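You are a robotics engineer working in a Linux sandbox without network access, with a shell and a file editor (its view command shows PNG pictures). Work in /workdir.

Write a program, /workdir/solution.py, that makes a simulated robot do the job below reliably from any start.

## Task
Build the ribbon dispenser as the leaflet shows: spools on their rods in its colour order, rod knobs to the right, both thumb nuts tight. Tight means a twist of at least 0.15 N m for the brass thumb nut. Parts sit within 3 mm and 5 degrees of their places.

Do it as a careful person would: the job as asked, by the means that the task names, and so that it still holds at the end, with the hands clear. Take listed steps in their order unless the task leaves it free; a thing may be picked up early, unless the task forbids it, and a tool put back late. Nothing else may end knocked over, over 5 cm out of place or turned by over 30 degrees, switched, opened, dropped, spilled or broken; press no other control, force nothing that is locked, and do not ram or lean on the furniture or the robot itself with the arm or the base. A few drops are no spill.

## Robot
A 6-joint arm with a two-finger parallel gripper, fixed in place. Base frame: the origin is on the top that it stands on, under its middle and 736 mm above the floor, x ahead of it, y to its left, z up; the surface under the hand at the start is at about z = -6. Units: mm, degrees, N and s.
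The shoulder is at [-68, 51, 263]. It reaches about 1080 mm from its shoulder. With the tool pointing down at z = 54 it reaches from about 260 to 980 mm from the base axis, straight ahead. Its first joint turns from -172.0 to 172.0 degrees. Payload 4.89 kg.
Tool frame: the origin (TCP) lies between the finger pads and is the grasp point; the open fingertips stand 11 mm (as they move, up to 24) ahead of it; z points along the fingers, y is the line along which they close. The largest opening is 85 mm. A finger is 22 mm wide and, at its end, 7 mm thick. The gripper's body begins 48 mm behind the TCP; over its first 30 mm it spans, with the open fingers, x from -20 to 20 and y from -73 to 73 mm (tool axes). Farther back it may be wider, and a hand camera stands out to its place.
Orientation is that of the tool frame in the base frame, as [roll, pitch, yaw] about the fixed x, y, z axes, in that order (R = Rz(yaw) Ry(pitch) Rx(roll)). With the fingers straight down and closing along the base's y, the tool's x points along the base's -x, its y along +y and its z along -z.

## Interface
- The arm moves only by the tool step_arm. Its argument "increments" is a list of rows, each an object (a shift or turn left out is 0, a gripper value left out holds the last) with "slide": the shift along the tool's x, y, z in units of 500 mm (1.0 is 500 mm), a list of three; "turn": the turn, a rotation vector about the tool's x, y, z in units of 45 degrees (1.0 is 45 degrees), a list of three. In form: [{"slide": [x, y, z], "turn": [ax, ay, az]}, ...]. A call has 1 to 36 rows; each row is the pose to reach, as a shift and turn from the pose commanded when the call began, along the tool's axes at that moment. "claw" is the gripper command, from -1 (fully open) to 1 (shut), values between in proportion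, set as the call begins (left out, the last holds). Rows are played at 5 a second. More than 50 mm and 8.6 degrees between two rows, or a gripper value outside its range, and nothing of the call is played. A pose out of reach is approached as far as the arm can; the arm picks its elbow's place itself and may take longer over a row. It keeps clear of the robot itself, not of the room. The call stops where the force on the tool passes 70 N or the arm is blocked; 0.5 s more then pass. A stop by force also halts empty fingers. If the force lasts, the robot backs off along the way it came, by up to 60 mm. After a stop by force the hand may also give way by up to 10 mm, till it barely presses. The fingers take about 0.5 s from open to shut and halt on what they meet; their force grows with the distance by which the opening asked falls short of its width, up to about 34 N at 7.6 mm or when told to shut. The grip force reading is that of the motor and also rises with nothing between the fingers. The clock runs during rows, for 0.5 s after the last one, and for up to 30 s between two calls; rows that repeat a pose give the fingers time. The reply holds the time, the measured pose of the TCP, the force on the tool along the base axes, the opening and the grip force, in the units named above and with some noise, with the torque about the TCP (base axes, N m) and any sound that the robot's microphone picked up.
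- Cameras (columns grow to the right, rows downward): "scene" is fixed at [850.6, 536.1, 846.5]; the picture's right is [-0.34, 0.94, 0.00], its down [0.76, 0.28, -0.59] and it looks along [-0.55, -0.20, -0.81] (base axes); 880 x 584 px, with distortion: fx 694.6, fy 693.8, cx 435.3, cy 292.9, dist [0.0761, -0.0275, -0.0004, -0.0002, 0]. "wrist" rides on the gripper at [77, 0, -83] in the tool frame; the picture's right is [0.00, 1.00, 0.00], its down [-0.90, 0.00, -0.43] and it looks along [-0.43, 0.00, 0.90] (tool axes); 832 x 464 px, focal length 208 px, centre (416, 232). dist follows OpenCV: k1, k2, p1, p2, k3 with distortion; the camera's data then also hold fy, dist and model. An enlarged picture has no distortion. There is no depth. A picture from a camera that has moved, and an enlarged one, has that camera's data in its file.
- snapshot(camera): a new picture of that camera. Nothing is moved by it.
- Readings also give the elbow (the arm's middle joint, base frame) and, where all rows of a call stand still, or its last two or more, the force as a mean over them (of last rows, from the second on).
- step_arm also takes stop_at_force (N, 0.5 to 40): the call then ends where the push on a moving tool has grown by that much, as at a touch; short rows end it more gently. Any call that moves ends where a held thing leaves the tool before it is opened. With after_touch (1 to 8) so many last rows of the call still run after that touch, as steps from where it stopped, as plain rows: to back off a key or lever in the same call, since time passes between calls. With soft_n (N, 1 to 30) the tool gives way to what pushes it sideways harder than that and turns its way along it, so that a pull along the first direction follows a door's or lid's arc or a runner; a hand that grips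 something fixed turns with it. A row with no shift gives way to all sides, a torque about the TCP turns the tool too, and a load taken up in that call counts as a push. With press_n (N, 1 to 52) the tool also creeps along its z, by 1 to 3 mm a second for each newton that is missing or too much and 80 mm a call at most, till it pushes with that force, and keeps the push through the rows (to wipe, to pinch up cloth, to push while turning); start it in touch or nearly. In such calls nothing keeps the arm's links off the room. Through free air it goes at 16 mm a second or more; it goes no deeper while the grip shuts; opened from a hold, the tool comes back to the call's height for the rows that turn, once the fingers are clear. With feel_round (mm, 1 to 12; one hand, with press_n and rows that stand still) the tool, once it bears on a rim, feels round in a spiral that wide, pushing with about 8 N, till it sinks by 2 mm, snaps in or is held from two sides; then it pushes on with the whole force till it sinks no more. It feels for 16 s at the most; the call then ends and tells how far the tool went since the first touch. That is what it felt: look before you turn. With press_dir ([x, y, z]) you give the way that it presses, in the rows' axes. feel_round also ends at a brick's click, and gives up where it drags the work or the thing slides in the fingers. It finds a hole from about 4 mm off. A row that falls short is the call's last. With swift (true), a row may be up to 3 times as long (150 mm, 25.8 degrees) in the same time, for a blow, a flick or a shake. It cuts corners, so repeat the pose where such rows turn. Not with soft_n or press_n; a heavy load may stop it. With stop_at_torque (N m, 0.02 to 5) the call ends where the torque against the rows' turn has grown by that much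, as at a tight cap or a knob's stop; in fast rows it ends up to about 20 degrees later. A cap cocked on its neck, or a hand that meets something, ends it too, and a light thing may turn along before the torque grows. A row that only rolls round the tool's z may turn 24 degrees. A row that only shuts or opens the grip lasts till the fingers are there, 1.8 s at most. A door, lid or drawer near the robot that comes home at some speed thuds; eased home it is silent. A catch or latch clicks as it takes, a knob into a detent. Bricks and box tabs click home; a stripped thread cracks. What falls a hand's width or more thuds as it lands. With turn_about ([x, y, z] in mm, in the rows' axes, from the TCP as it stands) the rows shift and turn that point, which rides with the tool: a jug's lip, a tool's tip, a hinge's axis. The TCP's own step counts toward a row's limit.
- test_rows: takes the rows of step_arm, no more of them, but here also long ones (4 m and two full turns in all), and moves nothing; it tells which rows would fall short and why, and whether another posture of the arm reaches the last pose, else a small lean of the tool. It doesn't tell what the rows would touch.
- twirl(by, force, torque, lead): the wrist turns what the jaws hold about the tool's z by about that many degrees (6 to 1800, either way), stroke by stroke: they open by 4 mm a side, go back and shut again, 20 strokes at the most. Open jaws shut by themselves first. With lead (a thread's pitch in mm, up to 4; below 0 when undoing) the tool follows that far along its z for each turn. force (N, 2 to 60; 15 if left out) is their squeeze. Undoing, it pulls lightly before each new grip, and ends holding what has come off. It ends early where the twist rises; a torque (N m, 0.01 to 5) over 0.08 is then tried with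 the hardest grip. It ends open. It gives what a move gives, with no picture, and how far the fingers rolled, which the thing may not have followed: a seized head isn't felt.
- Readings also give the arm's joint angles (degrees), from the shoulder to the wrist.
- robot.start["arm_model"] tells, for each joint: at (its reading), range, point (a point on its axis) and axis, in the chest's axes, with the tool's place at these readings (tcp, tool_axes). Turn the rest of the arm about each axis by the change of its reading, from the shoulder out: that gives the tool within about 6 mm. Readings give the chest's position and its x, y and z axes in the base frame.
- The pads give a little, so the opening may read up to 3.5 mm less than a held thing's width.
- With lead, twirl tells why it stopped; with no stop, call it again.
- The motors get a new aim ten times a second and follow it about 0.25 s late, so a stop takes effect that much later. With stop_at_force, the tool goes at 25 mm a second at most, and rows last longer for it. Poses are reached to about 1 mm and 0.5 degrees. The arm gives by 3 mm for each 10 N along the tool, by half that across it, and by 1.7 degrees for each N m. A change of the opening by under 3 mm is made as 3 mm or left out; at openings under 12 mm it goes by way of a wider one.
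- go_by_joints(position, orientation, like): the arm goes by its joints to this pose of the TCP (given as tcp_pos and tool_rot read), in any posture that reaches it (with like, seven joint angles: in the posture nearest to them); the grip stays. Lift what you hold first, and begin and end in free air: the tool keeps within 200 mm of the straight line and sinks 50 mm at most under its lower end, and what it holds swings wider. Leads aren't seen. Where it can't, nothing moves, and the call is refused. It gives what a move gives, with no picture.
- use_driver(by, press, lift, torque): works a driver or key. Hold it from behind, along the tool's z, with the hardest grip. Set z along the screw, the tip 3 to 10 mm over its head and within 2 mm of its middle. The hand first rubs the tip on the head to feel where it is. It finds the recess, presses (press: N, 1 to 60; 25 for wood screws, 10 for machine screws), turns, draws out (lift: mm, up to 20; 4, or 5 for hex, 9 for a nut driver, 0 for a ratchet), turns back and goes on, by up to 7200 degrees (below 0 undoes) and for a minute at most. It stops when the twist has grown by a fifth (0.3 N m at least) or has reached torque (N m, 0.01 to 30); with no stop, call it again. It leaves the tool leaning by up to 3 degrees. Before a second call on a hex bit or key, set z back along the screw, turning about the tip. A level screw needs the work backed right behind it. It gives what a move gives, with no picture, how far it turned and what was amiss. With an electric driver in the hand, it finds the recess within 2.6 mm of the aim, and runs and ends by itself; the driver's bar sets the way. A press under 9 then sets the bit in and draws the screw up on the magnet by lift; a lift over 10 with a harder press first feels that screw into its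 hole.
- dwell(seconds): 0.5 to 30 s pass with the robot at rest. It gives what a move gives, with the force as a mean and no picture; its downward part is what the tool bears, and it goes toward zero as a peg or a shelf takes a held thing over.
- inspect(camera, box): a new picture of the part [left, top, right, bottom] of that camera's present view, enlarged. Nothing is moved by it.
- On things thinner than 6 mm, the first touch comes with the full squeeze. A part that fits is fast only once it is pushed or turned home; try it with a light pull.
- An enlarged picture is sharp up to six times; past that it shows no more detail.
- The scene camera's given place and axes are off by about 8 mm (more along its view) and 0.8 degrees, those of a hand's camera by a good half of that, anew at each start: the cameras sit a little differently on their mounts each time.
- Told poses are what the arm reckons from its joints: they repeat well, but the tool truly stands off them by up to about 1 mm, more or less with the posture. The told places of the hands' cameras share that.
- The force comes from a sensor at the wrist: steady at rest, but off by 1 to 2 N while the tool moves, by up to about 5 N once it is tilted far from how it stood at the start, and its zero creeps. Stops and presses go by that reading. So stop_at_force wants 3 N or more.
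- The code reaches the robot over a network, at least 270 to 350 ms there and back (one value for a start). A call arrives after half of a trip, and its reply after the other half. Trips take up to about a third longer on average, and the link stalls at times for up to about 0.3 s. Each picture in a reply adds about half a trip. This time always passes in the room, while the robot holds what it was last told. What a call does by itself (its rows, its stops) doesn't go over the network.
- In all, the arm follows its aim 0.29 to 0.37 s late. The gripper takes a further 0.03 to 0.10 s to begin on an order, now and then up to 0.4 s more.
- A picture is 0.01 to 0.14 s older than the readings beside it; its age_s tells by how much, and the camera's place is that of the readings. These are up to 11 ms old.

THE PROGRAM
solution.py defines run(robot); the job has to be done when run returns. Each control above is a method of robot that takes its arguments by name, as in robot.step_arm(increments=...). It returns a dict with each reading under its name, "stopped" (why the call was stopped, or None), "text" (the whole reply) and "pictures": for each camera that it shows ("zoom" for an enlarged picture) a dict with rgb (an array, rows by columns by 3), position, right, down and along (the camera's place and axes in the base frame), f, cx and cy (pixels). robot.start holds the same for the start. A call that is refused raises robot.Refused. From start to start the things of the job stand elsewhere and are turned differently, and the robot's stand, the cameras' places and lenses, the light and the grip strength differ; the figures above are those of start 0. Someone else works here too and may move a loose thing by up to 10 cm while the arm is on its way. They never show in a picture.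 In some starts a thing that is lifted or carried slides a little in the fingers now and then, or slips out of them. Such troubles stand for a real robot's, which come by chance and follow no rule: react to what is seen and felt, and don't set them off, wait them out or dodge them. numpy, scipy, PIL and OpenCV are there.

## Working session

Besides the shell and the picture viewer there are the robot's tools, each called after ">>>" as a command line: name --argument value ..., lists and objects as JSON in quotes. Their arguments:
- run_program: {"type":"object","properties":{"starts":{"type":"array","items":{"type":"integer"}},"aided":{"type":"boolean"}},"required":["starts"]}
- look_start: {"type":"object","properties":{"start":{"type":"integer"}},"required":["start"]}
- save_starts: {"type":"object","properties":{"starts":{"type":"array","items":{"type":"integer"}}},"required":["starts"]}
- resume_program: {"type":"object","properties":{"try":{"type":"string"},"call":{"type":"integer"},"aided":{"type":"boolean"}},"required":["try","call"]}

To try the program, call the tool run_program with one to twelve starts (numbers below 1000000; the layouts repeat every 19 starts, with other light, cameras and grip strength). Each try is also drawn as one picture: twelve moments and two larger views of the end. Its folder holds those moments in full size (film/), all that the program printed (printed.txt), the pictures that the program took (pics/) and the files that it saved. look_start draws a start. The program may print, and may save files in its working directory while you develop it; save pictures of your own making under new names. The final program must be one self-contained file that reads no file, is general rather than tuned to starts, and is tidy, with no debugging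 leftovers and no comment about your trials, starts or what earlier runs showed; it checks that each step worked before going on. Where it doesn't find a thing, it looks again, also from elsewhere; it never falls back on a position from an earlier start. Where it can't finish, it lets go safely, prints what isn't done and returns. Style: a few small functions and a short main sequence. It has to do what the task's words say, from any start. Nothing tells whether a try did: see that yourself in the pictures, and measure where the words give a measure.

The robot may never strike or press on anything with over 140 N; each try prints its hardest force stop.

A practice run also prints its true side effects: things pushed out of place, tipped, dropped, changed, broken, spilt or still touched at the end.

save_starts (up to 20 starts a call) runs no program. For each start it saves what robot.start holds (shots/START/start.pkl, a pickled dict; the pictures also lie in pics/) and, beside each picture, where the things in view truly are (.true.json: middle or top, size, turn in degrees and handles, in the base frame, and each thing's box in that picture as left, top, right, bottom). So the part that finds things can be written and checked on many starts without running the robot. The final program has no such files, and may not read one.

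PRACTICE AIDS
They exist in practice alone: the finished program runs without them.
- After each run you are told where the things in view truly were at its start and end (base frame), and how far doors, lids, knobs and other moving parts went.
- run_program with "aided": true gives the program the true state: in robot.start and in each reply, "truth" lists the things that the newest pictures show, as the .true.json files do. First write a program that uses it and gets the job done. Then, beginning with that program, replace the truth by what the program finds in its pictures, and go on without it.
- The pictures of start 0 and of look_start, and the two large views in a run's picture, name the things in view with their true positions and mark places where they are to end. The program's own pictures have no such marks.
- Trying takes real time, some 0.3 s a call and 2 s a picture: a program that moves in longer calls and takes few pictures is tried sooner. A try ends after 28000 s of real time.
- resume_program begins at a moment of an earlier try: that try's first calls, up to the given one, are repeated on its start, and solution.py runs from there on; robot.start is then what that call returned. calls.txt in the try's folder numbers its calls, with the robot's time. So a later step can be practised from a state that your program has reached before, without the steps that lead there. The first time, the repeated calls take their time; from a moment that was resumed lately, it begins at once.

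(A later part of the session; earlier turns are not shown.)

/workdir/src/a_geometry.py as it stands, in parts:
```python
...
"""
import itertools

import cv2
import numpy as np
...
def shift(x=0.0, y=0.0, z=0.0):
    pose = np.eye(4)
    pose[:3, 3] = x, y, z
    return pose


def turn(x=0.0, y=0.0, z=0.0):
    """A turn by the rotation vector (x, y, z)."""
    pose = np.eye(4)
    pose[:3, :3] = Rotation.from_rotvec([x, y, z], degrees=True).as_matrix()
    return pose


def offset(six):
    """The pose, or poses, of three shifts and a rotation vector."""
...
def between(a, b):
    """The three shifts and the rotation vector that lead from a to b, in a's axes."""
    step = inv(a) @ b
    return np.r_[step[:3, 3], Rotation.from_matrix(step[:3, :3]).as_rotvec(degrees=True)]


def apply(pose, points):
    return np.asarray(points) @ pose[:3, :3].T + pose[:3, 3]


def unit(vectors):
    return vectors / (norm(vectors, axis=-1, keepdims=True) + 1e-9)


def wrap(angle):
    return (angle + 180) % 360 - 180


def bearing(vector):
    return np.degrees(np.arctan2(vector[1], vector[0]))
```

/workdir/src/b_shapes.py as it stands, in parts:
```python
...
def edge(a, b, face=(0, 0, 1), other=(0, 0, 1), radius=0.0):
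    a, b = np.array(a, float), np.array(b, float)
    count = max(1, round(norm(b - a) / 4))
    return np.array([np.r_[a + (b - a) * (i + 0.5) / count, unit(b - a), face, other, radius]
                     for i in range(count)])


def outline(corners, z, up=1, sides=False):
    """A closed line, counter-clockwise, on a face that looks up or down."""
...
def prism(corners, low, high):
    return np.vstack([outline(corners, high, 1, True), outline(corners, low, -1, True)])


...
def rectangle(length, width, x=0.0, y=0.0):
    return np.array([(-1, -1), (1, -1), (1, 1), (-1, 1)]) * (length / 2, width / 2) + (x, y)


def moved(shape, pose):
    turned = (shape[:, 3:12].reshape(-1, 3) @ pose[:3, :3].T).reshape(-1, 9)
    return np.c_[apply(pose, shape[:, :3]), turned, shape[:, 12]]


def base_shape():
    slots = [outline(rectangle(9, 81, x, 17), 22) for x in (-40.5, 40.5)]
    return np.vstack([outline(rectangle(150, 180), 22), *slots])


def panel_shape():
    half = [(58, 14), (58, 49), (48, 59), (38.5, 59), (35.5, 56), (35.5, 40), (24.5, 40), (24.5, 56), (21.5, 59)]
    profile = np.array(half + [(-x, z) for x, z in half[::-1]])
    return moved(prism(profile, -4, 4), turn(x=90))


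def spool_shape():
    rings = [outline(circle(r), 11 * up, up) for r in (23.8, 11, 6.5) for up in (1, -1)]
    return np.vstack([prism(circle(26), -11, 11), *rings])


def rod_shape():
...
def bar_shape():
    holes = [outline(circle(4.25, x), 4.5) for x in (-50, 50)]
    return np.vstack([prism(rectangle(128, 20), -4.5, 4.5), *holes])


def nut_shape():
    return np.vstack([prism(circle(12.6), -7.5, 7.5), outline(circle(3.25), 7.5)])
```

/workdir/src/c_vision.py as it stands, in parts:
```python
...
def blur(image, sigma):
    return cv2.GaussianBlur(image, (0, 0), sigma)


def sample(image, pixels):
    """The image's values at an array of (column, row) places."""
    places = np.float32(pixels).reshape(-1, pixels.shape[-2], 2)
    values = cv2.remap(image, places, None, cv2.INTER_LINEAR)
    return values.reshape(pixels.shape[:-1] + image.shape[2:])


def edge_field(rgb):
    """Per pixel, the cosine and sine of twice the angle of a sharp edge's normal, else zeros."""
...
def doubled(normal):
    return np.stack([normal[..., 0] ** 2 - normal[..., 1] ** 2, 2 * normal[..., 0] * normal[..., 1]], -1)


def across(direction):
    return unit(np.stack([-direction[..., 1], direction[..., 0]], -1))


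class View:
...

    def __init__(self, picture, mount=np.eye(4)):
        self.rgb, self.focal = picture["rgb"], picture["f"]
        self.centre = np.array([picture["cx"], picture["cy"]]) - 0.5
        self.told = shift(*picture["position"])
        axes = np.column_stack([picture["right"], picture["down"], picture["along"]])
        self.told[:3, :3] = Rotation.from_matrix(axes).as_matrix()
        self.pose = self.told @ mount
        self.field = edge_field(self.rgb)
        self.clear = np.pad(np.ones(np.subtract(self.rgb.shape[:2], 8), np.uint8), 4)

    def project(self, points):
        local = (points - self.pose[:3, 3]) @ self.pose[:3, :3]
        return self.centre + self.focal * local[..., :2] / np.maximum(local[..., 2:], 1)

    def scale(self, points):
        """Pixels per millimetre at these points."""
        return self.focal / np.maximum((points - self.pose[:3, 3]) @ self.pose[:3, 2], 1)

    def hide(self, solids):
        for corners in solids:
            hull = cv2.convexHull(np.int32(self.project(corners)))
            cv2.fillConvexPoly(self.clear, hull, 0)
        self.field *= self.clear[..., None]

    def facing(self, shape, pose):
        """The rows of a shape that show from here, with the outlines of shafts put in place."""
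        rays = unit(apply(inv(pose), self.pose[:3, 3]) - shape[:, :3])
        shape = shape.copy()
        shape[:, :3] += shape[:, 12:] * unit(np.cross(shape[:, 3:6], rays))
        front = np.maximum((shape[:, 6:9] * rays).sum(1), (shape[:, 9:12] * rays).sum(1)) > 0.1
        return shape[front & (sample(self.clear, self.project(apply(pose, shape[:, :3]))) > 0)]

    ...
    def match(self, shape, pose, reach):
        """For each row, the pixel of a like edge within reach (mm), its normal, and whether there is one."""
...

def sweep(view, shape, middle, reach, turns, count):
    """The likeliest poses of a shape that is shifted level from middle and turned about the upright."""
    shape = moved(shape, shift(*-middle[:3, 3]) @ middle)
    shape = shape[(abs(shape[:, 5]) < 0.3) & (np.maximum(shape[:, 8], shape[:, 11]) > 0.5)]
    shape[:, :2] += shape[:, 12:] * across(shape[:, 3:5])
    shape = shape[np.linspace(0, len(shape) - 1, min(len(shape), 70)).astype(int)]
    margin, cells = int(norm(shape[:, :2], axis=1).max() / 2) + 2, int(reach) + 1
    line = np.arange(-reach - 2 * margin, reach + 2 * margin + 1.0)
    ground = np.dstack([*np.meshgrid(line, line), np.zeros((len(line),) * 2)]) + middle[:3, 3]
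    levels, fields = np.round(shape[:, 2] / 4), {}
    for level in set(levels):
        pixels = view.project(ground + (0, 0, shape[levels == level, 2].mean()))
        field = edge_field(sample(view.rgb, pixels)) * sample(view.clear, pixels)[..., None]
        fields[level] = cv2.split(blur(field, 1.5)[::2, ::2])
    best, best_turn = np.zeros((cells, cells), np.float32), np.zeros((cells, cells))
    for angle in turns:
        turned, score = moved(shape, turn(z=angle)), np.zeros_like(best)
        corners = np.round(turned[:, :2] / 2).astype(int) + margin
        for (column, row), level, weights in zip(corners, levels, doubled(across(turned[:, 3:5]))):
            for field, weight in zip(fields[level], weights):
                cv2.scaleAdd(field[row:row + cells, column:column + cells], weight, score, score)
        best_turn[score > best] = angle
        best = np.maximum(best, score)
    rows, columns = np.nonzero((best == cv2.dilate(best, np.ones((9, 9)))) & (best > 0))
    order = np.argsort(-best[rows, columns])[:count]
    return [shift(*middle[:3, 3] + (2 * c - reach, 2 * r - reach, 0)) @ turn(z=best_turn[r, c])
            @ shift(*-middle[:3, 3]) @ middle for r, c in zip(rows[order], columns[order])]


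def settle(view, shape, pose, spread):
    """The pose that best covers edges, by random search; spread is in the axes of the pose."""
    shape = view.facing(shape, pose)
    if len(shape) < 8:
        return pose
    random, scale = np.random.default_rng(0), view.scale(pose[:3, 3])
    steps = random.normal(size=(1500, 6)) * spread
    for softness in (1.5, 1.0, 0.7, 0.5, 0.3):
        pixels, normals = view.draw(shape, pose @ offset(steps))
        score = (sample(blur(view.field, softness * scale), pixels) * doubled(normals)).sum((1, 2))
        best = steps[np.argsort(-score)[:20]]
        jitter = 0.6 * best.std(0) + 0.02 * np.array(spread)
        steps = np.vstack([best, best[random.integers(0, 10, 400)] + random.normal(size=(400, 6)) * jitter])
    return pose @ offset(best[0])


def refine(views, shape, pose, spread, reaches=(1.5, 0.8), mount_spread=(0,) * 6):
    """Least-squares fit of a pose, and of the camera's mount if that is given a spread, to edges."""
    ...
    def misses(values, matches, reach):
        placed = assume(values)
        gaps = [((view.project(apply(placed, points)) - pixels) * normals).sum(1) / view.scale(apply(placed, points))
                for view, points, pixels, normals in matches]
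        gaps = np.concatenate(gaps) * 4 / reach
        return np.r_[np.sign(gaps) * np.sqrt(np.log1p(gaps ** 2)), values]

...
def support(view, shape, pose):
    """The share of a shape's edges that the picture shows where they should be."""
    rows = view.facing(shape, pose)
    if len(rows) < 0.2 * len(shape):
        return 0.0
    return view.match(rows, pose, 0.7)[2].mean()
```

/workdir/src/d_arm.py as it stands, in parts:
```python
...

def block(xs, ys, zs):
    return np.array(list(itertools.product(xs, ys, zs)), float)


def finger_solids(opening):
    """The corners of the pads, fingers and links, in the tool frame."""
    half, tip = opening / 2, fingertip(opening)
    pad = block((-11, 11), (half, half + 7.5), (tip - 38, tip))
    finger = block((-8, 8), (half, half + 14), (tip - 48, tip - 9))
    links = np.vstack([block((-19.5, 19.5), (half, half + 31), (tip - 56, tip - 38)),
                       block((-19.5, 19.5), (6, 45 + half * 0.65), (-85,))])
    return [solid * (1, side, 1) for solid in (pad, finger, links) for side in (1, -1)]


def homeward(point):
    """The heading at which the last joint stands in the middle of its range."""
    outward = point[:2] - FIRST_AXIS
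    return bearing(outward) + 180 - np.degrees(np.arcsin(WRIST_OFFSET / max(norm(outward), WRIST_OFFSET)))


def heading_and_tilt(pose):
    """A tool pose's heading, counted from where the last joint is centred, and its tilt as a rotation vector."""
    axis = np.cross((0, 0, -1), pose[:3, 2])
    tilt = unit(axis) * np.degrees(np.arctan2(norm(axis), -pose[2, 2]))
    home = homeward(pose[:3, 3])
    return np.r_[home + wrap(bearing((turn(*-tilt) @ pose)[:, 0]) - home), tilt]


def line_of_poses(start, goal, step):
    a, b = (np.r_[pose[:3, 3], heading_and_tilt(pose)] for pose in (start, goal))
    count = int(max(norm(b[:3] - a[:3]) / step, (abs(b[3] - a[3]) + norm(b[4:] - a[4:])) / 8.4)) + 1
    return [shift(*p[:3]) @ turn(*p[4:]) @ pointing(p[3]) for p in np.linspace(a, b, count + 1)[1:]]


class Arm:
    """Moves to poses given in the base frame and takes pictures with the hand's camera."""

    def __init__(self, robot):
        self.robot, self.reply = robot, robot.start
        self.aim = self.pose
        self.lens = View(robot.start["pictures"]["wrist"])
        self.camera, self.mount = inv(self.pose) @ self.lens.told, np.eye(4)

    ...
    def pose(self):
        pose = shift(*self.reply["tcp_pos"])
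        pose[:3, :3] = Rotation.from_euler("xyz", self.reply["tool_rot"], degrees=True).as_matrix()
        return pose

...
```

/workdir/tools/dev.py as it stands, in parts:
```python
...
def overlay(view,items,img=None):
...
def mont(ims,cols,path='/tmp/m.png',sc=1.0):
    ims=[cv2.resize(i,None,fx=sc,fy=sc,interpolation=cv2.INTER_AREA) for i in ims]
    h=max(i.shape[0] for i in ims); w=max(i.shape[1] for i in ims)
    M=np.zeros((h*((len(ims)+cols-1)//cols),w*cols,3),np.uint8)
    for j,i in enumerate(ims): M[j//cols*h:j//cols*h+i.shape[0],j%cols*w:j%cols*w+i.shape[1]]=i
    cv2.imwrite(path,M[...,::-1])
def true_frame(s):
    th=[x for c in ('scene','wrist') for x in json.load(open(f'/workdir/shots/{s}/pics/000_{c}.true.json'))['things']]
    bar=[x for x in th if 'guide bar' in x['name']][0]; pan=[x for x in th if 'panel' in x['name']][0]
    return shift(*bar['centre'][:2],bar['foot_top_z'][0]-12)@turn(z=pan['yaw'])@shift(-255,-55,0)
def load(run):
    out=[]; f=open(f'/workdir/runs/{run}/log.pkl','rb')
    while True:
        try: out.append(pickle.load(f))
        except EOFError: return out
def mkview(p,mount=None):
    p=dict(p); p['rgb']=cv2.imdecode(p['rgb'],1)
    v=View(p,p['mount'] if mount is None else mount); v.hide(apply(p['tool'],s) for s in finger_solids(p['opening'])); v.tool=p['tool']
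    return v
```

```bash
cd /workdir && python3 - <<'E'
p='src/b_shapes.py'; s=open(p).read()
s=s.replace('''    return moved(prism(profile, -4, 4), turn(x=90))''','''    ridges = [edge((x, -4, z), (x, 4, z)) for x, z in profile if z > 45]
    return np.vstack([moved(prism(profile, -4, 4), turn(x=90)), *ridges * 2])''')
open(p,'w').write(s)
E
cat > /tmp/t2.py <<'E'
exec(open('/workdir/tools/dev.py').read())
B=base_shape(); ims=[]; CAL={}
K={'panel':(panel_shape(),-29.5,90),'spool rod':(rod_shape(),0,-90),'ribbon':(spool_shape(),0,0),'bar':(bar_shape(),0,0),'nut':(nut_shape(),0,0)}
for s in (2,3,5,11,13,15,16,18):
    L=load(f'016_start{s}'); T=true_frame(s); t=time.time()
    V=[mkview(p) for p in L[:5]]; Q=[]
    for v in V:
        c=[]
        for q in sweep(v,B,T@shift(10,10,5),60,(-4,0,4),3):
            q=settle(v,B,q,(5,5,8,0,0,1.5)); c.append(refine([v],B,q,(5,5,6,1,1,2),(3,1.5)))
        Q.append(max(c,key=lambda q:support(v,B,q)))
    u=np.array([support(v,B,q) for v,q in zip(V,Q)])
    A=np.vstack([np.c_[np.eye(3),-v.pose[:3,:3]] for v in V]); x=np.linalg.lstsq(A,np.concatenate([q[:3,3] for q in Q]),rcond=None)[0]
    V=[mkview(p,shift(*x[3:])) for p in L[:5]]
    q=refine(V,B,shift(*x[:3])@turn(z=bearing(Q[0][:,0])),(5,5,5,0,0,2),(4,2,1,0.7),(5,5,5,1,1,1))
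    m=inv(V[0].told)@V[0].pose; CAL[s]=(m,q)
    print(s,u,'mount',between(np.eye(4),m),'base',between(T,q)[[0,1,2,5]],np.array([support(v,B,q) for v in V]),round(time.time()-t,1))
    out=[]
    for p in L[8:]:
        v=mkview(p,m); th=min(p['truth'],key=lambda t:norm(v.project(np.array(t['centre'],float))-(416,232)))
        k=[k for k in K if k in th['name']]
        if not k: continue
        S,dz,dy=K[k[0]]; P=shift(*th['centre'])@turn(z=th['yaw']+dy)@shift(z=dz); a=0 if k[0] in('ribbon','nut') else 1; b=6*(k[0]=='ribbon')
        r=refine([v],S,settle(v,S,P,(2,2,1,b,b,a)),(2,2,1,b,b,a))
        out.append(f"{th['name'][:6]} {support(v,S,r):.2f} {(T[:3,:3].T@(r-P)[:3,3]).round(1)}")
        if s in (11,18) and th['name'][:4] not in('pink','yell'): ims.append(overlay(v,[(S,r)])[:,216:616])
    print('   ',*out)
pickle.dump(CAL,open('/tmp/cal.pkl','wb'))
mont(ims,5)
E
python3 /tmp/t2.py
```

```text
2 [0.98 0.98 0.96 0.88 0.98] mount [-1.15 -5.25 -3.5  -0.07  0.07  0.7 ] base [-0.13 -0.58 -1.   -0.05] [0.97 0.98 0.93 0.85 0.95] 1.9
    guide  0.95 [-0.3  0.2  0.4] spool  0.85 [ 0.1 -1.1 -7.1] purple 0.00 [ 0.5  2.  -3.8] brass  0.98 [-0.3 -0.1 -1.1] green  0.84 [-0.3  0.2 -0.2] teal r 1.00 [-0.4 -0.4  0.6] pink r 1.00 [-0.5 -0.5  0.5]
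3 [0.94 0.98 0.98 0.96 1.  ] mount [ 5.44  0.85 -4.64  0.25  0.12 -0.01] base [ 0.47  1.14 -0.7  -0.15] [0.91 0.98 0.93 0.87 0.98] 1.9
    guide  0.98 [ 0.1 -0.1 -0.9] spool  0.83 [ 0.4 -2.1 -4.4] yellow 1.00 [0.2 0.1 0.3] brass  0.96 [ 1.3 -0.6 -2.8] teal r 1.00 [ 0.2 -0.   0.3] green  0.81 [-0.7 -0.2 -0.3] pink r 1.00 [0.8 0.4 0.6]
5 [0.98 0.94 0.98 0.9  0.94] mount [-1.83  4.42 -1.73  0.2   0.1  -0.34] base [ 0.91  0.62 -1.65  0.86] [0.97 0.92 0.98 0.9  0.96] 1.8
    guide  1.00 [ 0.1  1.3 -1.3] spool  0.76 [ 1.  -1.3 -4.4] yellow 1.00 [ 0.5  2.3 -0.5] brass  0.91 [ 2.   0.5 -2.4] teal r 1.00 [ 0.9  0.9 -0. ] green  0.88 [-0.2  0.3 -1.1] pink r 0.98 [ 0.5  1.5 -0.5]
11 [0.99 0.99 0.98 0.97 0.99] mount [ 2.83 -0.71  2.89 -0.44 -0.37 -0.01] base [ 0.3   1.55 -1.62 -0.56] [0.9  0.87 0.98 0.87 0.98] 2.0
    guide  1.00 [-0.  -1.2 -0.6] spool  0.78 [ 0.6 -1.1 -4.4] yellow 1.00 [ 0.1 -0.2  0.1] brass  0.89 [-0.1  0.2 -0.5] teal r 1.00 [ 0.3 -0.5  0.1] green  0.86 [-0.5 -0.7 -0.8] pink r 1.00 [-0.   0.   0.5]
13 [0.98 0.98 1.   0.96 0.99] mount [ 3.3  -3.49  6.04 -0.05 -0.15 -0.18] base [-0.63  0.62 -0.08 -0.11] [0.98 0.96 0.98 0.89 0.99] 1.8
    guide  0.97 [-0.5 -0.2 -0.9] spool  0.79 [-0.9 -0.8 -3.5] yellow 1.00 [-0.  -0.5  1. ] brass  0.98 [-0.2 -0.7 -1. ] teal r 1.00 [-0.3 -0.1  1.1] green  0.82 [-1.2 -0.8 -0.4] pink r 1.00 [0.4 0.1 1.1]
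15 [0.96 1.   0.97 0.92 0.99] mount [ 0.22 -0.36  6.18 -0.08  0.03 -0.39] base [-0.27  1.65 -1.07  0.1 ] [0.93 0.99 0.97 0.85 0.96] 1.9
    guide  0.93 [-0.6 -0.1  0.2] spool  0.79 [-0.   0.8 -2.6] yellow 1.00 [-0.2  0.8  0.4] brass  0.95 [ 0.7 -0.3 -1. ] teal r 0.99 [0.8 1.3 0.8] green  0.83 [-0.6  0.4  0.9] pink r 1.00 [0.1 0.8 0.3]
16 [0.99 0.97 0.99 0.88 0.97] mount [ 1.5  -3.36 -2.85 -0.15 -0.11  0.23] base [ 0.01  0.87 -0.74 -0.22] [0.96 0.94 0.95 0.88 0.98] 1.8
    guide  0.97 [ 0.3  0.3 -1. ] spool  0.81 [ 0.2 -2.2 -4.5] yellow 1.00 [0.2 0.  0.3] brass  0.93 [ 0.9 -0.9 -2.2] teal r 0.99 [-0.4  0.2  0.4] green  0.85 [ 0.4  0.  -0.4] pink r 1.00 [ 0.6 -0.1  0.2]
18 [1.   0.97 0.99 0.96 0.99] mount [ 2.12  2.23 -0.67 -0.38 -0.42  0.13] base [ 0.5  -1.14 -0.52  0.24] [1.   0.99 0.96 0.85 0.99] 1.8
    guide  0.93 [ 0.4 -0.1 -0.4] spool  0.70 [ 0.2  0.2 -3.5] yellow 1.00 [-0.5  0.1  0.8] brass  0.93 [-0.1  0.  -1.5] teal r 0.99 [-0.1 -0.3  1. ] green  0.88 [ 0.2  0.1 -1.5] pink r 1.00 [-0.4 -0.1  0.7]
```

View /tmp/m.png

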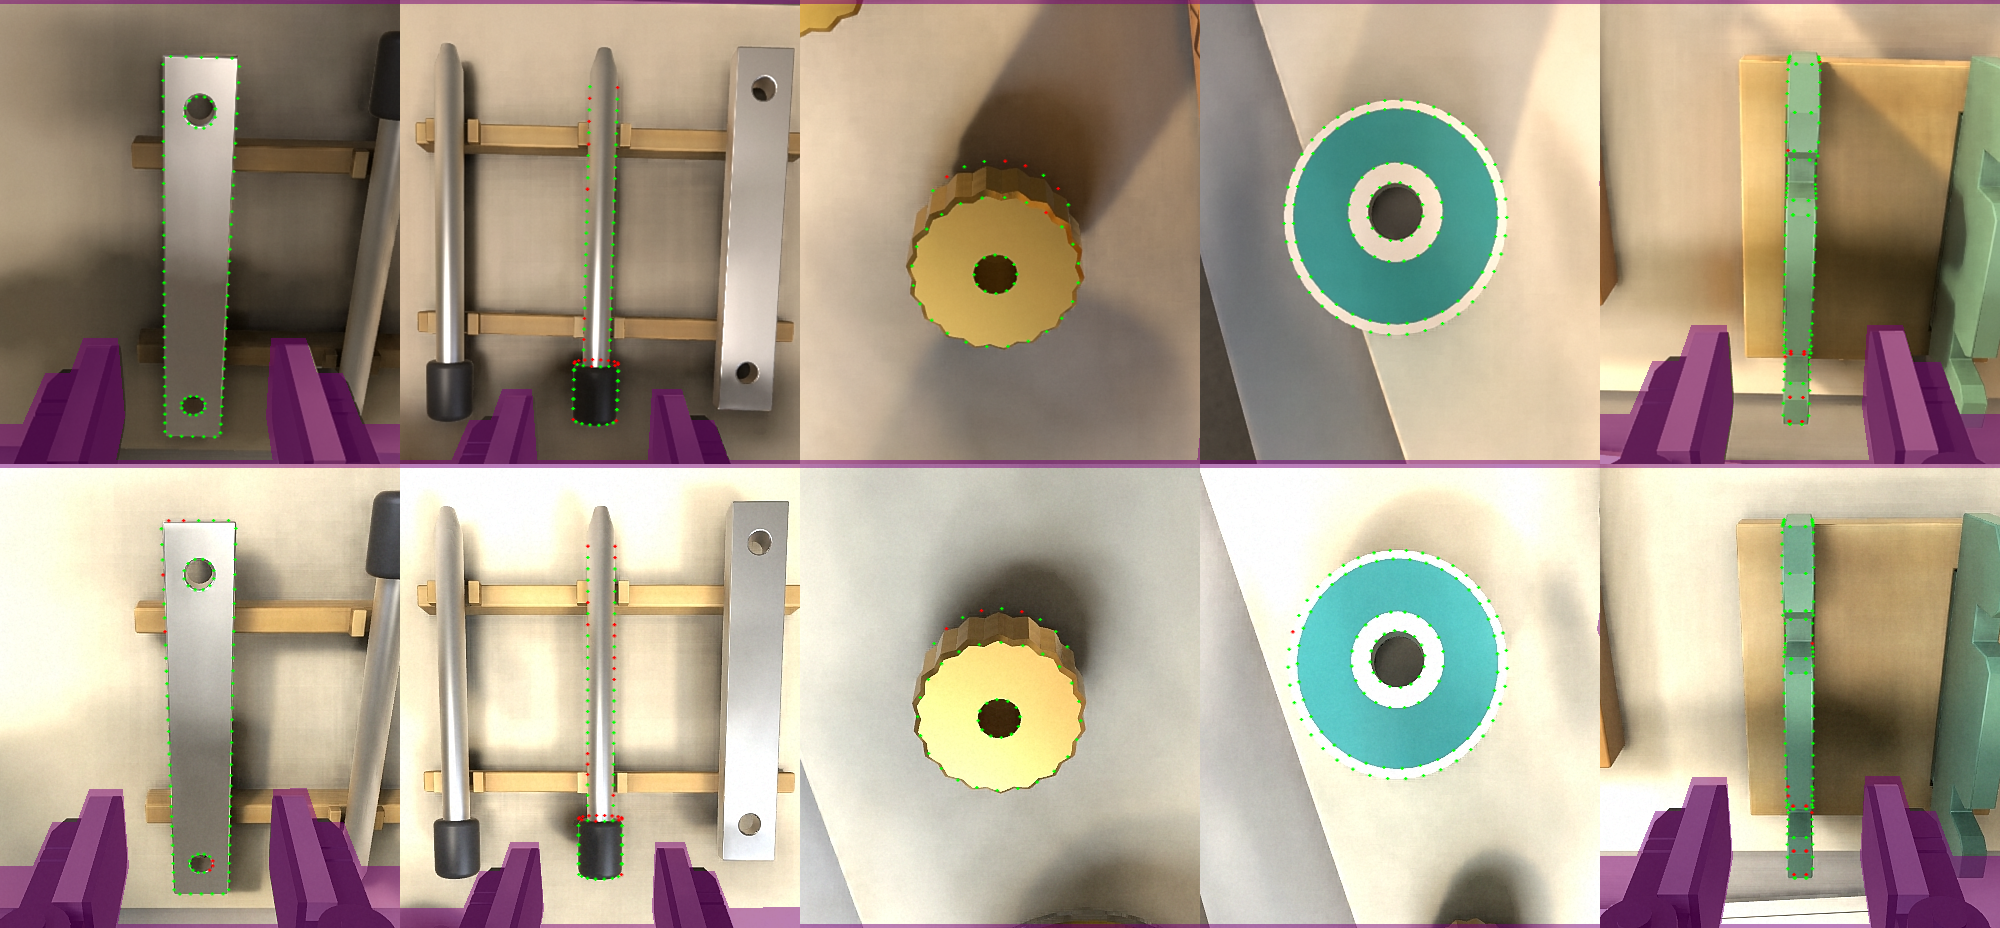

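```bash
cd /workdir && cat > /tmp/t4.py <<'E'
exec(open('/workdir/tools/dev.py').read())
CAL=pickle.load(open('/tmp/cal.pkl','rb'))
def edge(a, b, face=(0, 0, 1), other=(0, 0, 1), radius=0.0):
    a, b = np.array(a, float), np.array(b, float); l=norm(b-a)
    count = 1 if l<5.7 else 3 if l<28 else 20
    return np.array([np.r_[a + (b - a) * (i + 0.5) / count, unit(b - a), face, other, radius] for i in range(count)])
def circle(radius, x=0.0, y=0.0):
    angles = np.linspace(0, 2 * np.pi, 36, endpoint=False)
    return np.c_[np.cos(angles), np.sin(angles)] * radius / np.cos(angles[1] / 2) + (x, y)
def pts(v,S,P):
    rays = unit(apply(inv(P), v.pose[:3, 3]) - S[:, :3]); S=S.copy(); S[:, :3] += S[:, 12:] * unit(np.cross(S[:, 3:6], rays))
    return S,(np.maximum((S[:, 6:9] * rays).sum(1), (S[:, 9:12] * rays).sum(1)) > 0.1)&(sample(v.clear, v.project(apply(P, S[:, :3]))) > 0)
def pfit(mk,p0,views,P,free):
    n=len(p0); x=np.r_[p0,np.zeros(len(free))]
    def st(x):
        d=np.zeros(6); d[free]=x[n:]; return mk(*x[:n]),P@offset(d)
    for reach in (2.5,1.5,.8):
        S,Q=st(x); M=[]
        for v in views:
            s,f=pts(v,S,Q); px,nr,ok=v.match(s,Q,reach); M.append((px,nr,ok&f))
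        def res(x):
            S,Q=st(x)
            return np.r_[np.concatenate([(((v.project(apply(Q,pts(v,S,Q)[0][:,:3]))-px)*nr).sum(1)/v.scale(Q[:3,3]))[ok] for v,(px,nr,ok) in zip(views,M)]),(x-np.r_[p0,np.zeros(len(free))])*.02]
        x=least_squares(res,x,loss='cauchy',f_scale=reach/4,max_nfev=8).x
    return x[:n],st(x)[1]
base=lambda L,W,sx,sw,sl,sy:np.vstack([outline(rectangle(L,W),22),*[outline(rectangle(sw,sl,x,sy),22) for x in(-sx,sx)]])
spool=lambda a,b,c,d:np.vstack([outline(circle(r),11) for r in (a,b,c,d)])
def rod(r,k,a,b,rt):
    both=(0,0,1),(0,0,-1); rows=[]
    for s in (1,-1): rows+=[edge((-63,0,0),(-50,0,0),*both,k*s),edge((-42,0,0),(56,0,0),*both,r*s)]
    return np.vstack([*rows,moved(prism(circle(8.1),a,b),turn(y=90)),moved(outline(circle(rt),67,1,True),turn(y=90))])
bar=lambda L,W,r,h:np.vstack([outline(rectangle(L,W),4.5),*[outline(circle(r,x),4.5) for x in(-h,h)]])
nut=lambda a,b:np.vstack([outline(circle(r),7.5) for r in (a,b)])
stud=lambda x,y,z,r:np.vstack([outline(circle(r,s*x,y),z) for s in (1,-1)])
R={}
for s in (2,3,5,11,13,15,16,18):
    L=load(f'016_start{s}'); m,T=CAL[s]; V=[mkview(p,m) for p in L]
    R.setdefault('base',[]).append(pfit(base,[150,180,40.5,9,81,17],V[:5],T,[0,1,5])[0])
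    R.setdefault('stud',[]).append(pfit(stud,[50,-70,31,7],V[:5],T,[])[0])
    for p,v in zip(L[8:],V[8:]):
        th=min(p['truth'],key=lambda t:norm(v.project(np.array(t['centre'],float))-(416,232))); n=th['name']
        for key,mk,p0,dy,free in (('yellow',spool,[26,23.8,11,6.5],0,[0,1,2]),('rod',rod,[4.5,8.5,-66.5,-47.5,2.2],-90,[0,1,2,5]),('bar',bar,[128,20,4.25,50],0,[0,1,2,5]),('nut',nut,[12.6,3.25],0,[0,1,2])):
            if key in n:
                P=shift(*th['centre'])@turn(z=th['yaw']+dy)
                vs=[w for w in V if sample(w.clear,w.project(P[:3,3])[None])[0]>0]
                x,Q=pfit(mk,p0,vs,P,free); R.setdefault(key,[]).append(np.r_[x,len(vs),(inv(T)@Q)[2,3]])
for k,r in R.items(): print(k,np.median(r,0),np.std(r,0))
E
time python3 /tmp/t4.py
```

```text
base [149.65 180.    40.57   9.27  81.74  16.77] [0.21 0.05 0.13 0.25 0.07 0.13]
stud [ 50.05 -70.16  30.72   7.03] [0.05 0.09 0.14 0.03]
bar [127.02  19.27   3.95  49.94   4.    17.36] [0.69 0.27 0.09 0.16 0.5  0.63]
rod [  4.98   8.23 -66.36 -45.85   2.35   7.    17.9 ] [0.03 0.14 0.37 0.42 0.45 0.93 0.26]
nut [12.39  3.03  4.5   8.32] [0.15 0.08 1.27 0.51]
yellow [26.06 23.69 11.04  6.28  4.   12.5 ] [0.15 0.12 0.07 0.12 0.49 0.52]
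real	0m29.176s
user	0m29.182s
sys	0m0.152s
```

```bash
cd /workdir && cat > /tmp/t5.py <<'E'
exec(open('/workdir/tools/dev.py').read())
CAL=pickle.load(open('/tmp/cal.pkl','rb')); R={}
def hsv(c):
    c=np.float32(c); return cv2.cvtColor(c[None,None],cv2.COLOR_RGB2HSV)[0,0]
for s in (2,3,5,11,13,15,16,18):
    L=load(f'016_start{s}'); m,T=CAL[s]; V=[mkview(p,m) for p in L]
    px=np.vstack([v.rgb[::8,::8].reshape(-1,3) for v in V[5:8]]).astype(float); px=px[(px.max(1)<250)&(px.min(1)>60)]
    white=np.median(px/px.mean(1,keepdims=True),0); print(s,white,len(px))
    for p,v in zip(L[5:],V[5:]):
        med=np.median(v.rgb)
        for th in p['truth']:
            n=th['name']
            if 'yaw' not in th: continue
            P=shift(*th['centre'])@turn(z=th['yaw'])
            if 'ribbon' in n: pt=np.c_[circle(17),np.full(len(circle(17)),11)]
            elif 'panel' in n: pt=np.array([(0,y,29) for y in (-15,-5,5,15)])
            elif 'rod' in n: pt=np.array([(0,y,0) for y in (52,56,60)])
            elif 'bar' in n: pt=np.array([(x,0,4) for x in (-30,0,30)])
            elif 'base' in n: pt=np.array([(x,-50,-3) for x in (-30,0,30)]); 
            else: continue
            u=v.project(apply(P,pt))
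            if sample(v.clear,u).min()==0: continue
            c=np.median(sample(v.rgb,u),0); h=hsv(c/white); h[2]/=med
            if h[0]>300: h[0]-=360
            R.setdefault(n,[]).append(h)
            if 'base' in n:
                u=v.project(apply(P,[(40.5,y,-4) for y in (0,20,40)])); h=hsv(np.median(sample(v.rgb,u),0)/white); h[2]/=med
                if sample(v.clear,u).min(): R.setdefault('slot',[]).append(h)
for k,r in R.items(): print(k,len(r),'min',np.min(r,0),'med',np.median(r,0),'max',np.max(r,0))
E
python3 /tmp/t5.py
```

```text
2 [1.06 1.02 0.92] 13244
3 [1.04 1.02 0.94] 12482
5 [1.08 1.02 0.89] 12591
11 [1.12 1.   0.87] 13640
13 [1.05 1.   0.96] 15627
15 [1.   0.97 1.03] 14167
16 [1.06 0.98 0.96] 14107
18 [1.08 1.01 0.91] 11216
green side panel 32 min [149.14   0.26   0.52] med [160.65   0.29   0.83] max [170.79   0.34   1.08]
pink ribbon spool 16 min [-37.11   0.27   1.1 ] med [-31.36   0.33   1.33] max [-22.73   0.35   2.31]
teal ribbon spool 23 min [181.77   0.57   0.62] med [188.1    0.61   1.18] max [194.1    0.68   2.09]
blue ribbon spool 14 min [221.84   0.6    0.82] med [225.12   0.62   1.36] max [226.89   0.66   2.01]
spool rod 54 min [193.89   0.04   0.12] med [220.71   0.14   0.52] max [239.34   0.21   1.03]
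yellow ribbon spool 21 min [45.78  0.57  0.66] med [47.68  0.65  1.37] max [65.13  0.77  2.02]
purple ribbon spool 16 min [258.47   0.44   0.57] med [263.05   0.46   1.15] max [268.15   0.52   1.52]
dispenser base 8 min [21.82  0.32  0.91] med [26.27  0.36  1.06] max [30.98  0.48  1.31]
slot 8 min [15.47  0.27  0.38] med [24.63  0.31  0.7 ] max [27.18  0.34  1.04]
red ribbon spool 8 min [-7.39  0.59  0.9 ] med [-0.64  0.64  1.11] max [5.41 0.7  1.37]
guide bar 24 min [-50.81   0.01   0.65] med [218.71   0.09   1.04] max [284.33   0.15   1.6 ]
```

```bash
cd /workdir && python3 - <<'E'
p='src/a_geometry.py'; s=open(p).read()
s=s.replace("import itertools\n","import itertools\nfrom collections import namedtuple\n")
open(p,'w').write(s)
p='src/b_shapes.py'; s=open(p).read()
s=s[:s.index('def base_shape')]+'''def block(xs, ys, zs):
    return np.array(list(itertools.product(xs, ys, zs)), float)


def base_shape():
    slots = [outline(rectangle(9.3, 81.7, x, 17), 21.2) for x in (-40.5, 40.5)]
    collars = [outline(circle(7, x, -70), 30) for x in (-50, 50)]
    return np.vstack([outline(rectangle(149.7, 180), 21.2), *slots, *collars])


def panel_shape():
    half = [(58, 14), (58, 49), (48, 59), (38.5, 59), (35.5, 56), (35.5, 40), (24.5, 40), (24.5, 56), (21.5, 59)]
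    profile = np.array(half + [(-x, z) for x, z in half[::-1]]) - (0, 29.5)
    ridges = [edge((x, -4, z), (x, 4, z)) for x, z in profile if z > 15]
    return np.vstack([moved(prism(profile, -4, 4), turn(x=90)), *ridges * 3])


def spool_shape():
    rings = [outline(circle(r), 11.5 * up, up) for r in (23.7, 11, 6.3) for up in (1, -1)]
    return np.vstack([prism(circle(26), -11, 11), *rings])


def rod_shape():
    both = (0, 0, 1), (0, 0, -1)
    shaft = [edge((-42, 0, 0), (56, 0, 0), *both, radius) for radius in (5, -5)]
    knob = [edge((-64, 0, 0), (-48, 0, 0), *both, radius) for radius in (8.3, -8.3)]
    ends = np.vstack([prism(circle(8.1), -66.4, -45.9), *[outline(circle(2.3), 67, 1, True)] * 3])
    return np.vstack([*shaft, *knob * 3, moved(ends, turn(y=90))])


def bar_shape():
    holes = [outline(circle(4, x), 4.5) for x in (-50, 50)]
    return np.vstack([outline(rectangle(127.2, 19.3), 4.5), *holes * 2])


def nut_shape():
    return np.vstack([outline(circle(radius), 7.5) for radius in (12.4, 3.05, 3.05)])


# ---------------------------------------------------------------- the kit
# Colour tests take hue, saturation and brightness at a kind's spots, for one pose or many.

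RIBBONS = {"red": (0, 0.64), "yellow": (49, 0.65), "teal": (188, 0.61),
           "blue": (225, 0.62), "purple": (263, 0.46), "pink": (329, 0.33)}


def any_colour(hue, saturation, brightness):
    return brightness.min(-1) > 0


def coloured(hue, saturation, brightness):
    return (saturation > 0.15).mean(-1) > 0.7


def green(hue, saturation, brightness):
    return ((abs(hue - 155) < 30) & (saturation > 0.12) & (saturation < 0.5)).mean(-1) > 0.8


def steel(hue, saturation, brightness):
    return (saturation < np.where(hue < 180, 0.2, 0.35)).mean(-1) > 0.7


def steel_with_knob(hue, saturation, brightness):
    knob, beside = np.median(brightness[..., :6], -1), np.median(brightness[..., 6:12], -1)
    return steel(hue, saturation, brightness) & (knob < 0.75 * beside)


# half: half its size; width: between the fingers; heights: of its middle, where it rests;
# turns: the turns about the upright at which it looks different.
Kind = namedtuple("Kind", "name shape half width heights turns spots looks")
Part = namedtuple("Part", "name kind pose")

BASE = Kind("base", base_shape(), (75, 90, 22), None, (0,), range(0, 360, 4),
            block((0,), (0,), (22,)), any_colour)
PANEL = Kind("panel", panel_shape(), (58, 4, 29.5), 8, (31.5,), range(0, 180, 4),
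             block((-45, -15, 0, 15, 45), (0,), (27,)), green)
FLAT_SPOOL = Kind("spool", spool_shape(), (26, 26, 11), 52, (11,), (0,),
                  block((-12, 12), (-12, 12), (11,)), coloured)
SPOOL = Kind("spool", moved(spool_shape(), turn(y=90)), (11, 26, 26), 52, (26,), range(0, 180, 10),
             block((-5, 5), (-8, 0, 8), (22,)), coloured)
ROD = Kind("rod", rod_shape(), (67, 8.5, 8.5), 17, (17,), range(0, 360, 4),
           np.vstack([block((-62, -56, -50), (-5, 5), (3,)), block((-75, -60, -45), (-16, 16), (0,)),
                      block(range(-35, 60, 12), (0,), (2,))]), steel_with_knob)
BAR = Kind("bar", bar_shape(), (64, 10, 4.5), 20, (16.5,), range(0, 180, 4),
           block((-36, -12, 12, 36), (-5, 5), (4.5,)), steel)
NUT = Kind("nut", nut_shape(), (13, 13, 7.5), 25.7, (7.5,), (0,),
           block((0,), (0,), (7.5,)), any_colour)
'''
open(p,'w').write(s)

p='src/c_vision.py'; s=open(p).read()
s=s.replace('''    def __init__(self, picture, mount=np.eye(4)):
        self.rgb, self.focal = picture["rgb"], picture["f"]''','''    def __init__(self, picture, mount=np.eye(4), white=np.ones(3)):
        self.rgb, self.focal, self.white = picture["rgb"], picture["f"], white''')
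s=s.replace('''    def hide(self, solids):''','''    def shows(self, points):
        return sample(self.clear, self.project(points)) > 0

    def colours(self, points):
        """Hue, saturation and brightness at these points."""
        rgb = np.float32(sample(self.rgb, self.project(points)) / self.white)
        return np.moveaxis(cv2.cvtColor(rgb.reshape(1, -1, 3), cv2.COLOR_RGB2HSV).reshape(rgb.shape), -1, 0)

    def hide(self, solids):''')
s=s.replace("(sample(self.clear, self.project(apply(pose, shape[:, :3]))) > 0)]","self.shows(apply(pose, shape[:, :3]))]")
s=s[:s.index('def sweep')]+'''def sweep(view, kind, middle, reach, count):
    """The likeliest poses of a thing that rests level, within reach of a point and at its height."""
    shape = kind.shape[(abs(kind.shape[:, 5]) < 0.3) & (kind.shape[:, [8, 11]].max(1) > 0.5)]
    shape[:, :2] += shape[:, 12:] * across(shape[:, 3:5])
    shape = shape[np.linspace(0, len(shape) - 1, min(len(shape), 70)).astype(int)]
    margin, cells = int(norm(shape[:, :2], axis=1).max() / 2) + 2, reach + 1
    line = np.arange(-reach - 2 * margin, reach + 2 * margin + 1.0)
    ground = np.dstack([*np.meshgrid(line, line), np.zeros((len(line),) * 2)]) + middle
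    levels, fields = np.round(shape[:, 2] / 4), {}
    for level in set(levels):
        pixels = view.project(ground + (0, 0, shape[levels == level, 2].mean()))
        field = edge_field(sample(view.rgb, pixels)) * sample(view.clear, pixels)[..., None]
        fields[level] = cv2.split(blur(field, 1.5)[::2, ::2])
    places = ground[::2, ::2][margin:margin + cells, margin:margin + cells]
    best, best_turn = np.zeros((cells, cells), np.float32), np.zeros((cells, cells))
    for angle in kind.turns:
        turned, score = moved(shape, turn(z=angle)), np.zeros_like(best)
        corners = np.round(turned[:, :2] / 2).astype(int) + margin
        for (column, row), level, weights in zip(corners, levels, doubled(across(turned[:, 3:5]))):
            for field, weight in zip(fields[level], weights / len(shape)):
                cv2.scaleAdd(field[row:row + cells, column:column + cells], weight, score, score)
        better = score > np.maximum(best, 0.06)
        if better.any():
            better[better] = kind.looks(*view.colours(places[better][:, None] + apply(turn(z=angle), kind.spots)))
        best[better], best_turn[better] = score[better], angle
    peaks = (best == cv2.dilate(best, np.ones((9, 9)))) & (best > 0)
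    order = np.argsort(-best[peaks])[:count]
    return [shift(*place) @ turn(z=angle) for place, angle in zip(places[peaks][order], best_turn[peaks][order])]


'''+s[s.index('def settle'):]
s=s.replace("return np.r_[np.sign(gaps) * np.sqrt(np.log1p(gaps ** 2)), values]","return np.r_[0.4 * np.sign(gaps) * np.sqrt(np.log1p(gaps ** 2)), values]")
s+='''

def fit(view, shape, pose, spread):
    """The support for, and the pose of, a shape that is expected near a pose."""
    pose = refine([view], shape, settle(view, shape, pose, spread), spread)
    return support(view, shape, pose), pose


def play_of(kind):
    """How far a resting thing may be from a first guess; a flat spool can lie askew over an edge."""
    return (2.5, 2.5, 2, 6, 6, 0) if kind is FLAT_SPOOL else (2.5, 2.5, 0, 0, 0, 2 * (len(kind.turns) > 1))


def name_of(view, kind, pose):
    if kind.name != "spool":
        return kind.name
    hue, saturation, _ = view.colours(apply(pose, kind.spots))
    return min(RIBBONS, key=lambda name: np.median(np.hypot(wrap(hue - RIBBONS[name][0]),
                                                            80 * (saturation - RIBBONS[name][1]))))


def find(view, kind, middle, reach, spread=None):
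    """All things of a kind within reach of a point and at its height, with their support, best first."""
    fits = [fit(view, kind.shape, pose, spread or play_of(kind)) for pose in sweep(view, kind, middle, reach, 7)]
    found = []
    for share, pose in sorted(fits, key=lambda entry: -entry[0]):
        alone = all(norm(pose[:3, 3] - other.pose[:3, 3]) > 22 for _, other in found)
        if share > 0.6 and alone and kind.looks(*view.colours(apply(pose, kind.spots))):
            found.append((share, Part(name_of(view, kind, pose), kind, pose)))
    return found
'''
open(p,'w').write(s)
p='src/d_arm.py'; s=open(p).read()
s=s.replace('''def block(xs, ys, zs):
    return np.array(list(itertools.product(xs, ys, zs)), float)


''','')
open(p,'w').write(s)
E
cat > /tmp/t3.py <<'E'
exec(open('/workdir/tools/dev.py').read())
CAL=pickle.load(open('/tmp/cal.pkl','rb')); ims=[]
for s in (2,3,5,11,13,15,16,18):
    L=load(f'016_start{s}'); m,T=CAL[s]; T=T@shift(z=0.8); V=[mkview(p,m) for p in L[:8]]
    px=np.vstack([v.rgb[::8,::8].reshape(-1,3) for v in V[5:6]]).astype(float); px=px[(px.max(1)<250)&(px.min(1)>60)]
    white=np.median(px/px.mean(1,keepdims=True),0); out={}; t=time.time()
    for v,(x,y) in zip(V[5:8],((-190,-40),(0,-100),(190,-40))):
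        v.white=white
        for k in (PANEL,FLAT_SPOOL,ROD,BAR,NUT):
            for u,p in find(v,k,apply(T,(x,y,k.heights[0])),180):
                d=between(T,p.pose); out.setdefault(p.name,[]).append(f'{u:.2f}({d[0]:.0f},{d[1]:.0f}'+(f',{d[5]:.0f})' if len(k.turns)>1 else ')'))
    print(s,f'{time.time()-t:.1f}',*[k+' '+' '.join(o) for k,o in out.items()])
E
python3 /tmp/t3.py
```

```text
2 5.6 pink 1.00(-230,-61) teal 0.90(-211,-187) blue 0.86(-144,-87) 0.89(-147,-87) nut 1.00(-44,-123) 1.00(-43,-122) 0.98(8,-171) purple 0.83(143,-74) 1.00(139,-75) yellow 0.81(109,-150) 0.85(107,-153) red 1.00(235,-75) rod 0.89(145,52,90) 0.80(199,52,90) bar 0.97(255,56,90)
3 6.0 blue 0.94(-150,-43) 0.90(-154,-44) pink 0.94(-231,-60) teal 0.92(-136,-179) 0.90(-136,-177) yellow 0.93(137,-161) 0.87(136,-160) purple 0.83(139,-75) 0.98(141,-75) rod 0.79(144,51,90) 0.91(144,50,90) 0.78(199,50,90) nut 0.92(55,-119) 0.92(-35,-139) 0.85(55,-120) red 0.98(235,-75) bar 0.93(255,55,90)
5 5.9 pink 1.00(-231,-57) teal 0.92(-111,-195) 0.86(-112,-198) blue 0.84(-140,-52) 0.92(-140,-55) nut 1.00(-91,-117) 1.00(-8,-133) 0.98(-93,-120) yellow 0.96(136,-161) 0.83(135,-162) purple 0.77(138,-75) 0.98(138,-78) red 0.96(218,-73) rod 0.86(144,49,90) 0.85(199,48,90) bar 0.96(254,52,90)
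11 5.9 pink 1.00(-229,-61) teal 0.92(-87,-180) 0.97(-90,-179) blue 0.90(-139,-55) 0.85(-140,-56) yellow 0.93(135,-160) 0.90(136,-160) purple 0.83(139,-76) 1.00(140,-76) nut 1.00(-0,-144) 0.90(53,-125) 0.94(53,-125) red 1.00(236,-76) rod 0.91(145,50,90) 0.80(200,50,90) bar 0.98(255,54,90)
13 5.9 pink 1.00(-230,-59) blue 0.89(-140,-54) 0.93(-139,-55) teal 0.83(-126,-146) 0.91(-126,-146) purple 0.90(138,-75) 1.00(140,-76) rod 0.85(144,52,90) 0.89(145,51,90) nut 1.00(13,-143) 0.98(64,-143) 0.94(13,-144) 0.92(64,-144) red 0.99(207,-68) yellow 0.85(136,-160) bar 0.90(255,54,90)
15 6.1 pink 0.99(-231,-59) blue 0.96(-149,-66) teal 0.88(-120,-202) 0.91(-120,-204) nut 0.98(-47,-132) 0.98(68,-170) 0.85(-48,-133) 0.85(69,-171) yellow 0.86(133,-159) 0.90(135,-161) purple 0.85(138,-75) 0.97(138,-77) rod 0.83(143,51,90) 0.80(199,50,90) 0.74(144,50,90) red 0.99(222,-99) bar 0.78(255,53,90)
16 6.1 pink 1.00(-231,-60) teal 0.90(-132,-202) 0.88(-131,-201) blue 0.80(-133,-92) 0.83(-132,-92) yellow 0.88(96,-173) 0.81(98,-173) purple 0.83(139,-75) 0.96(139,-75) rod 0.85(144,51,90) 0.87(144,51,90) 0.80(199,51,90) nut 1.00(-13,-148) 1.00(35,-150) 0.92(35,-150) red 0.95(235,-75) bar 0.97(255,55,90)
18 5.6 panel 0.65(-200,60,90) pink 0.99(-230,-60) teal 0.83(-139,-164) 0.80(-137,-161) blue 0.78(-143,-70) 0.82(-141,-70) nut 0.87(-67,-174) 1.00(62,-158) 0.94(-67,-174) 0.94(63,-158) purple 0.78(139,-75) 0.89(139,-75) yellow 0.69(135,-160) 0.85(136,-159) red 0.80(219,-92) rod 0.72(199,52,90) 0.66(145,52,90) bar 0.89(255,55,90)
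```

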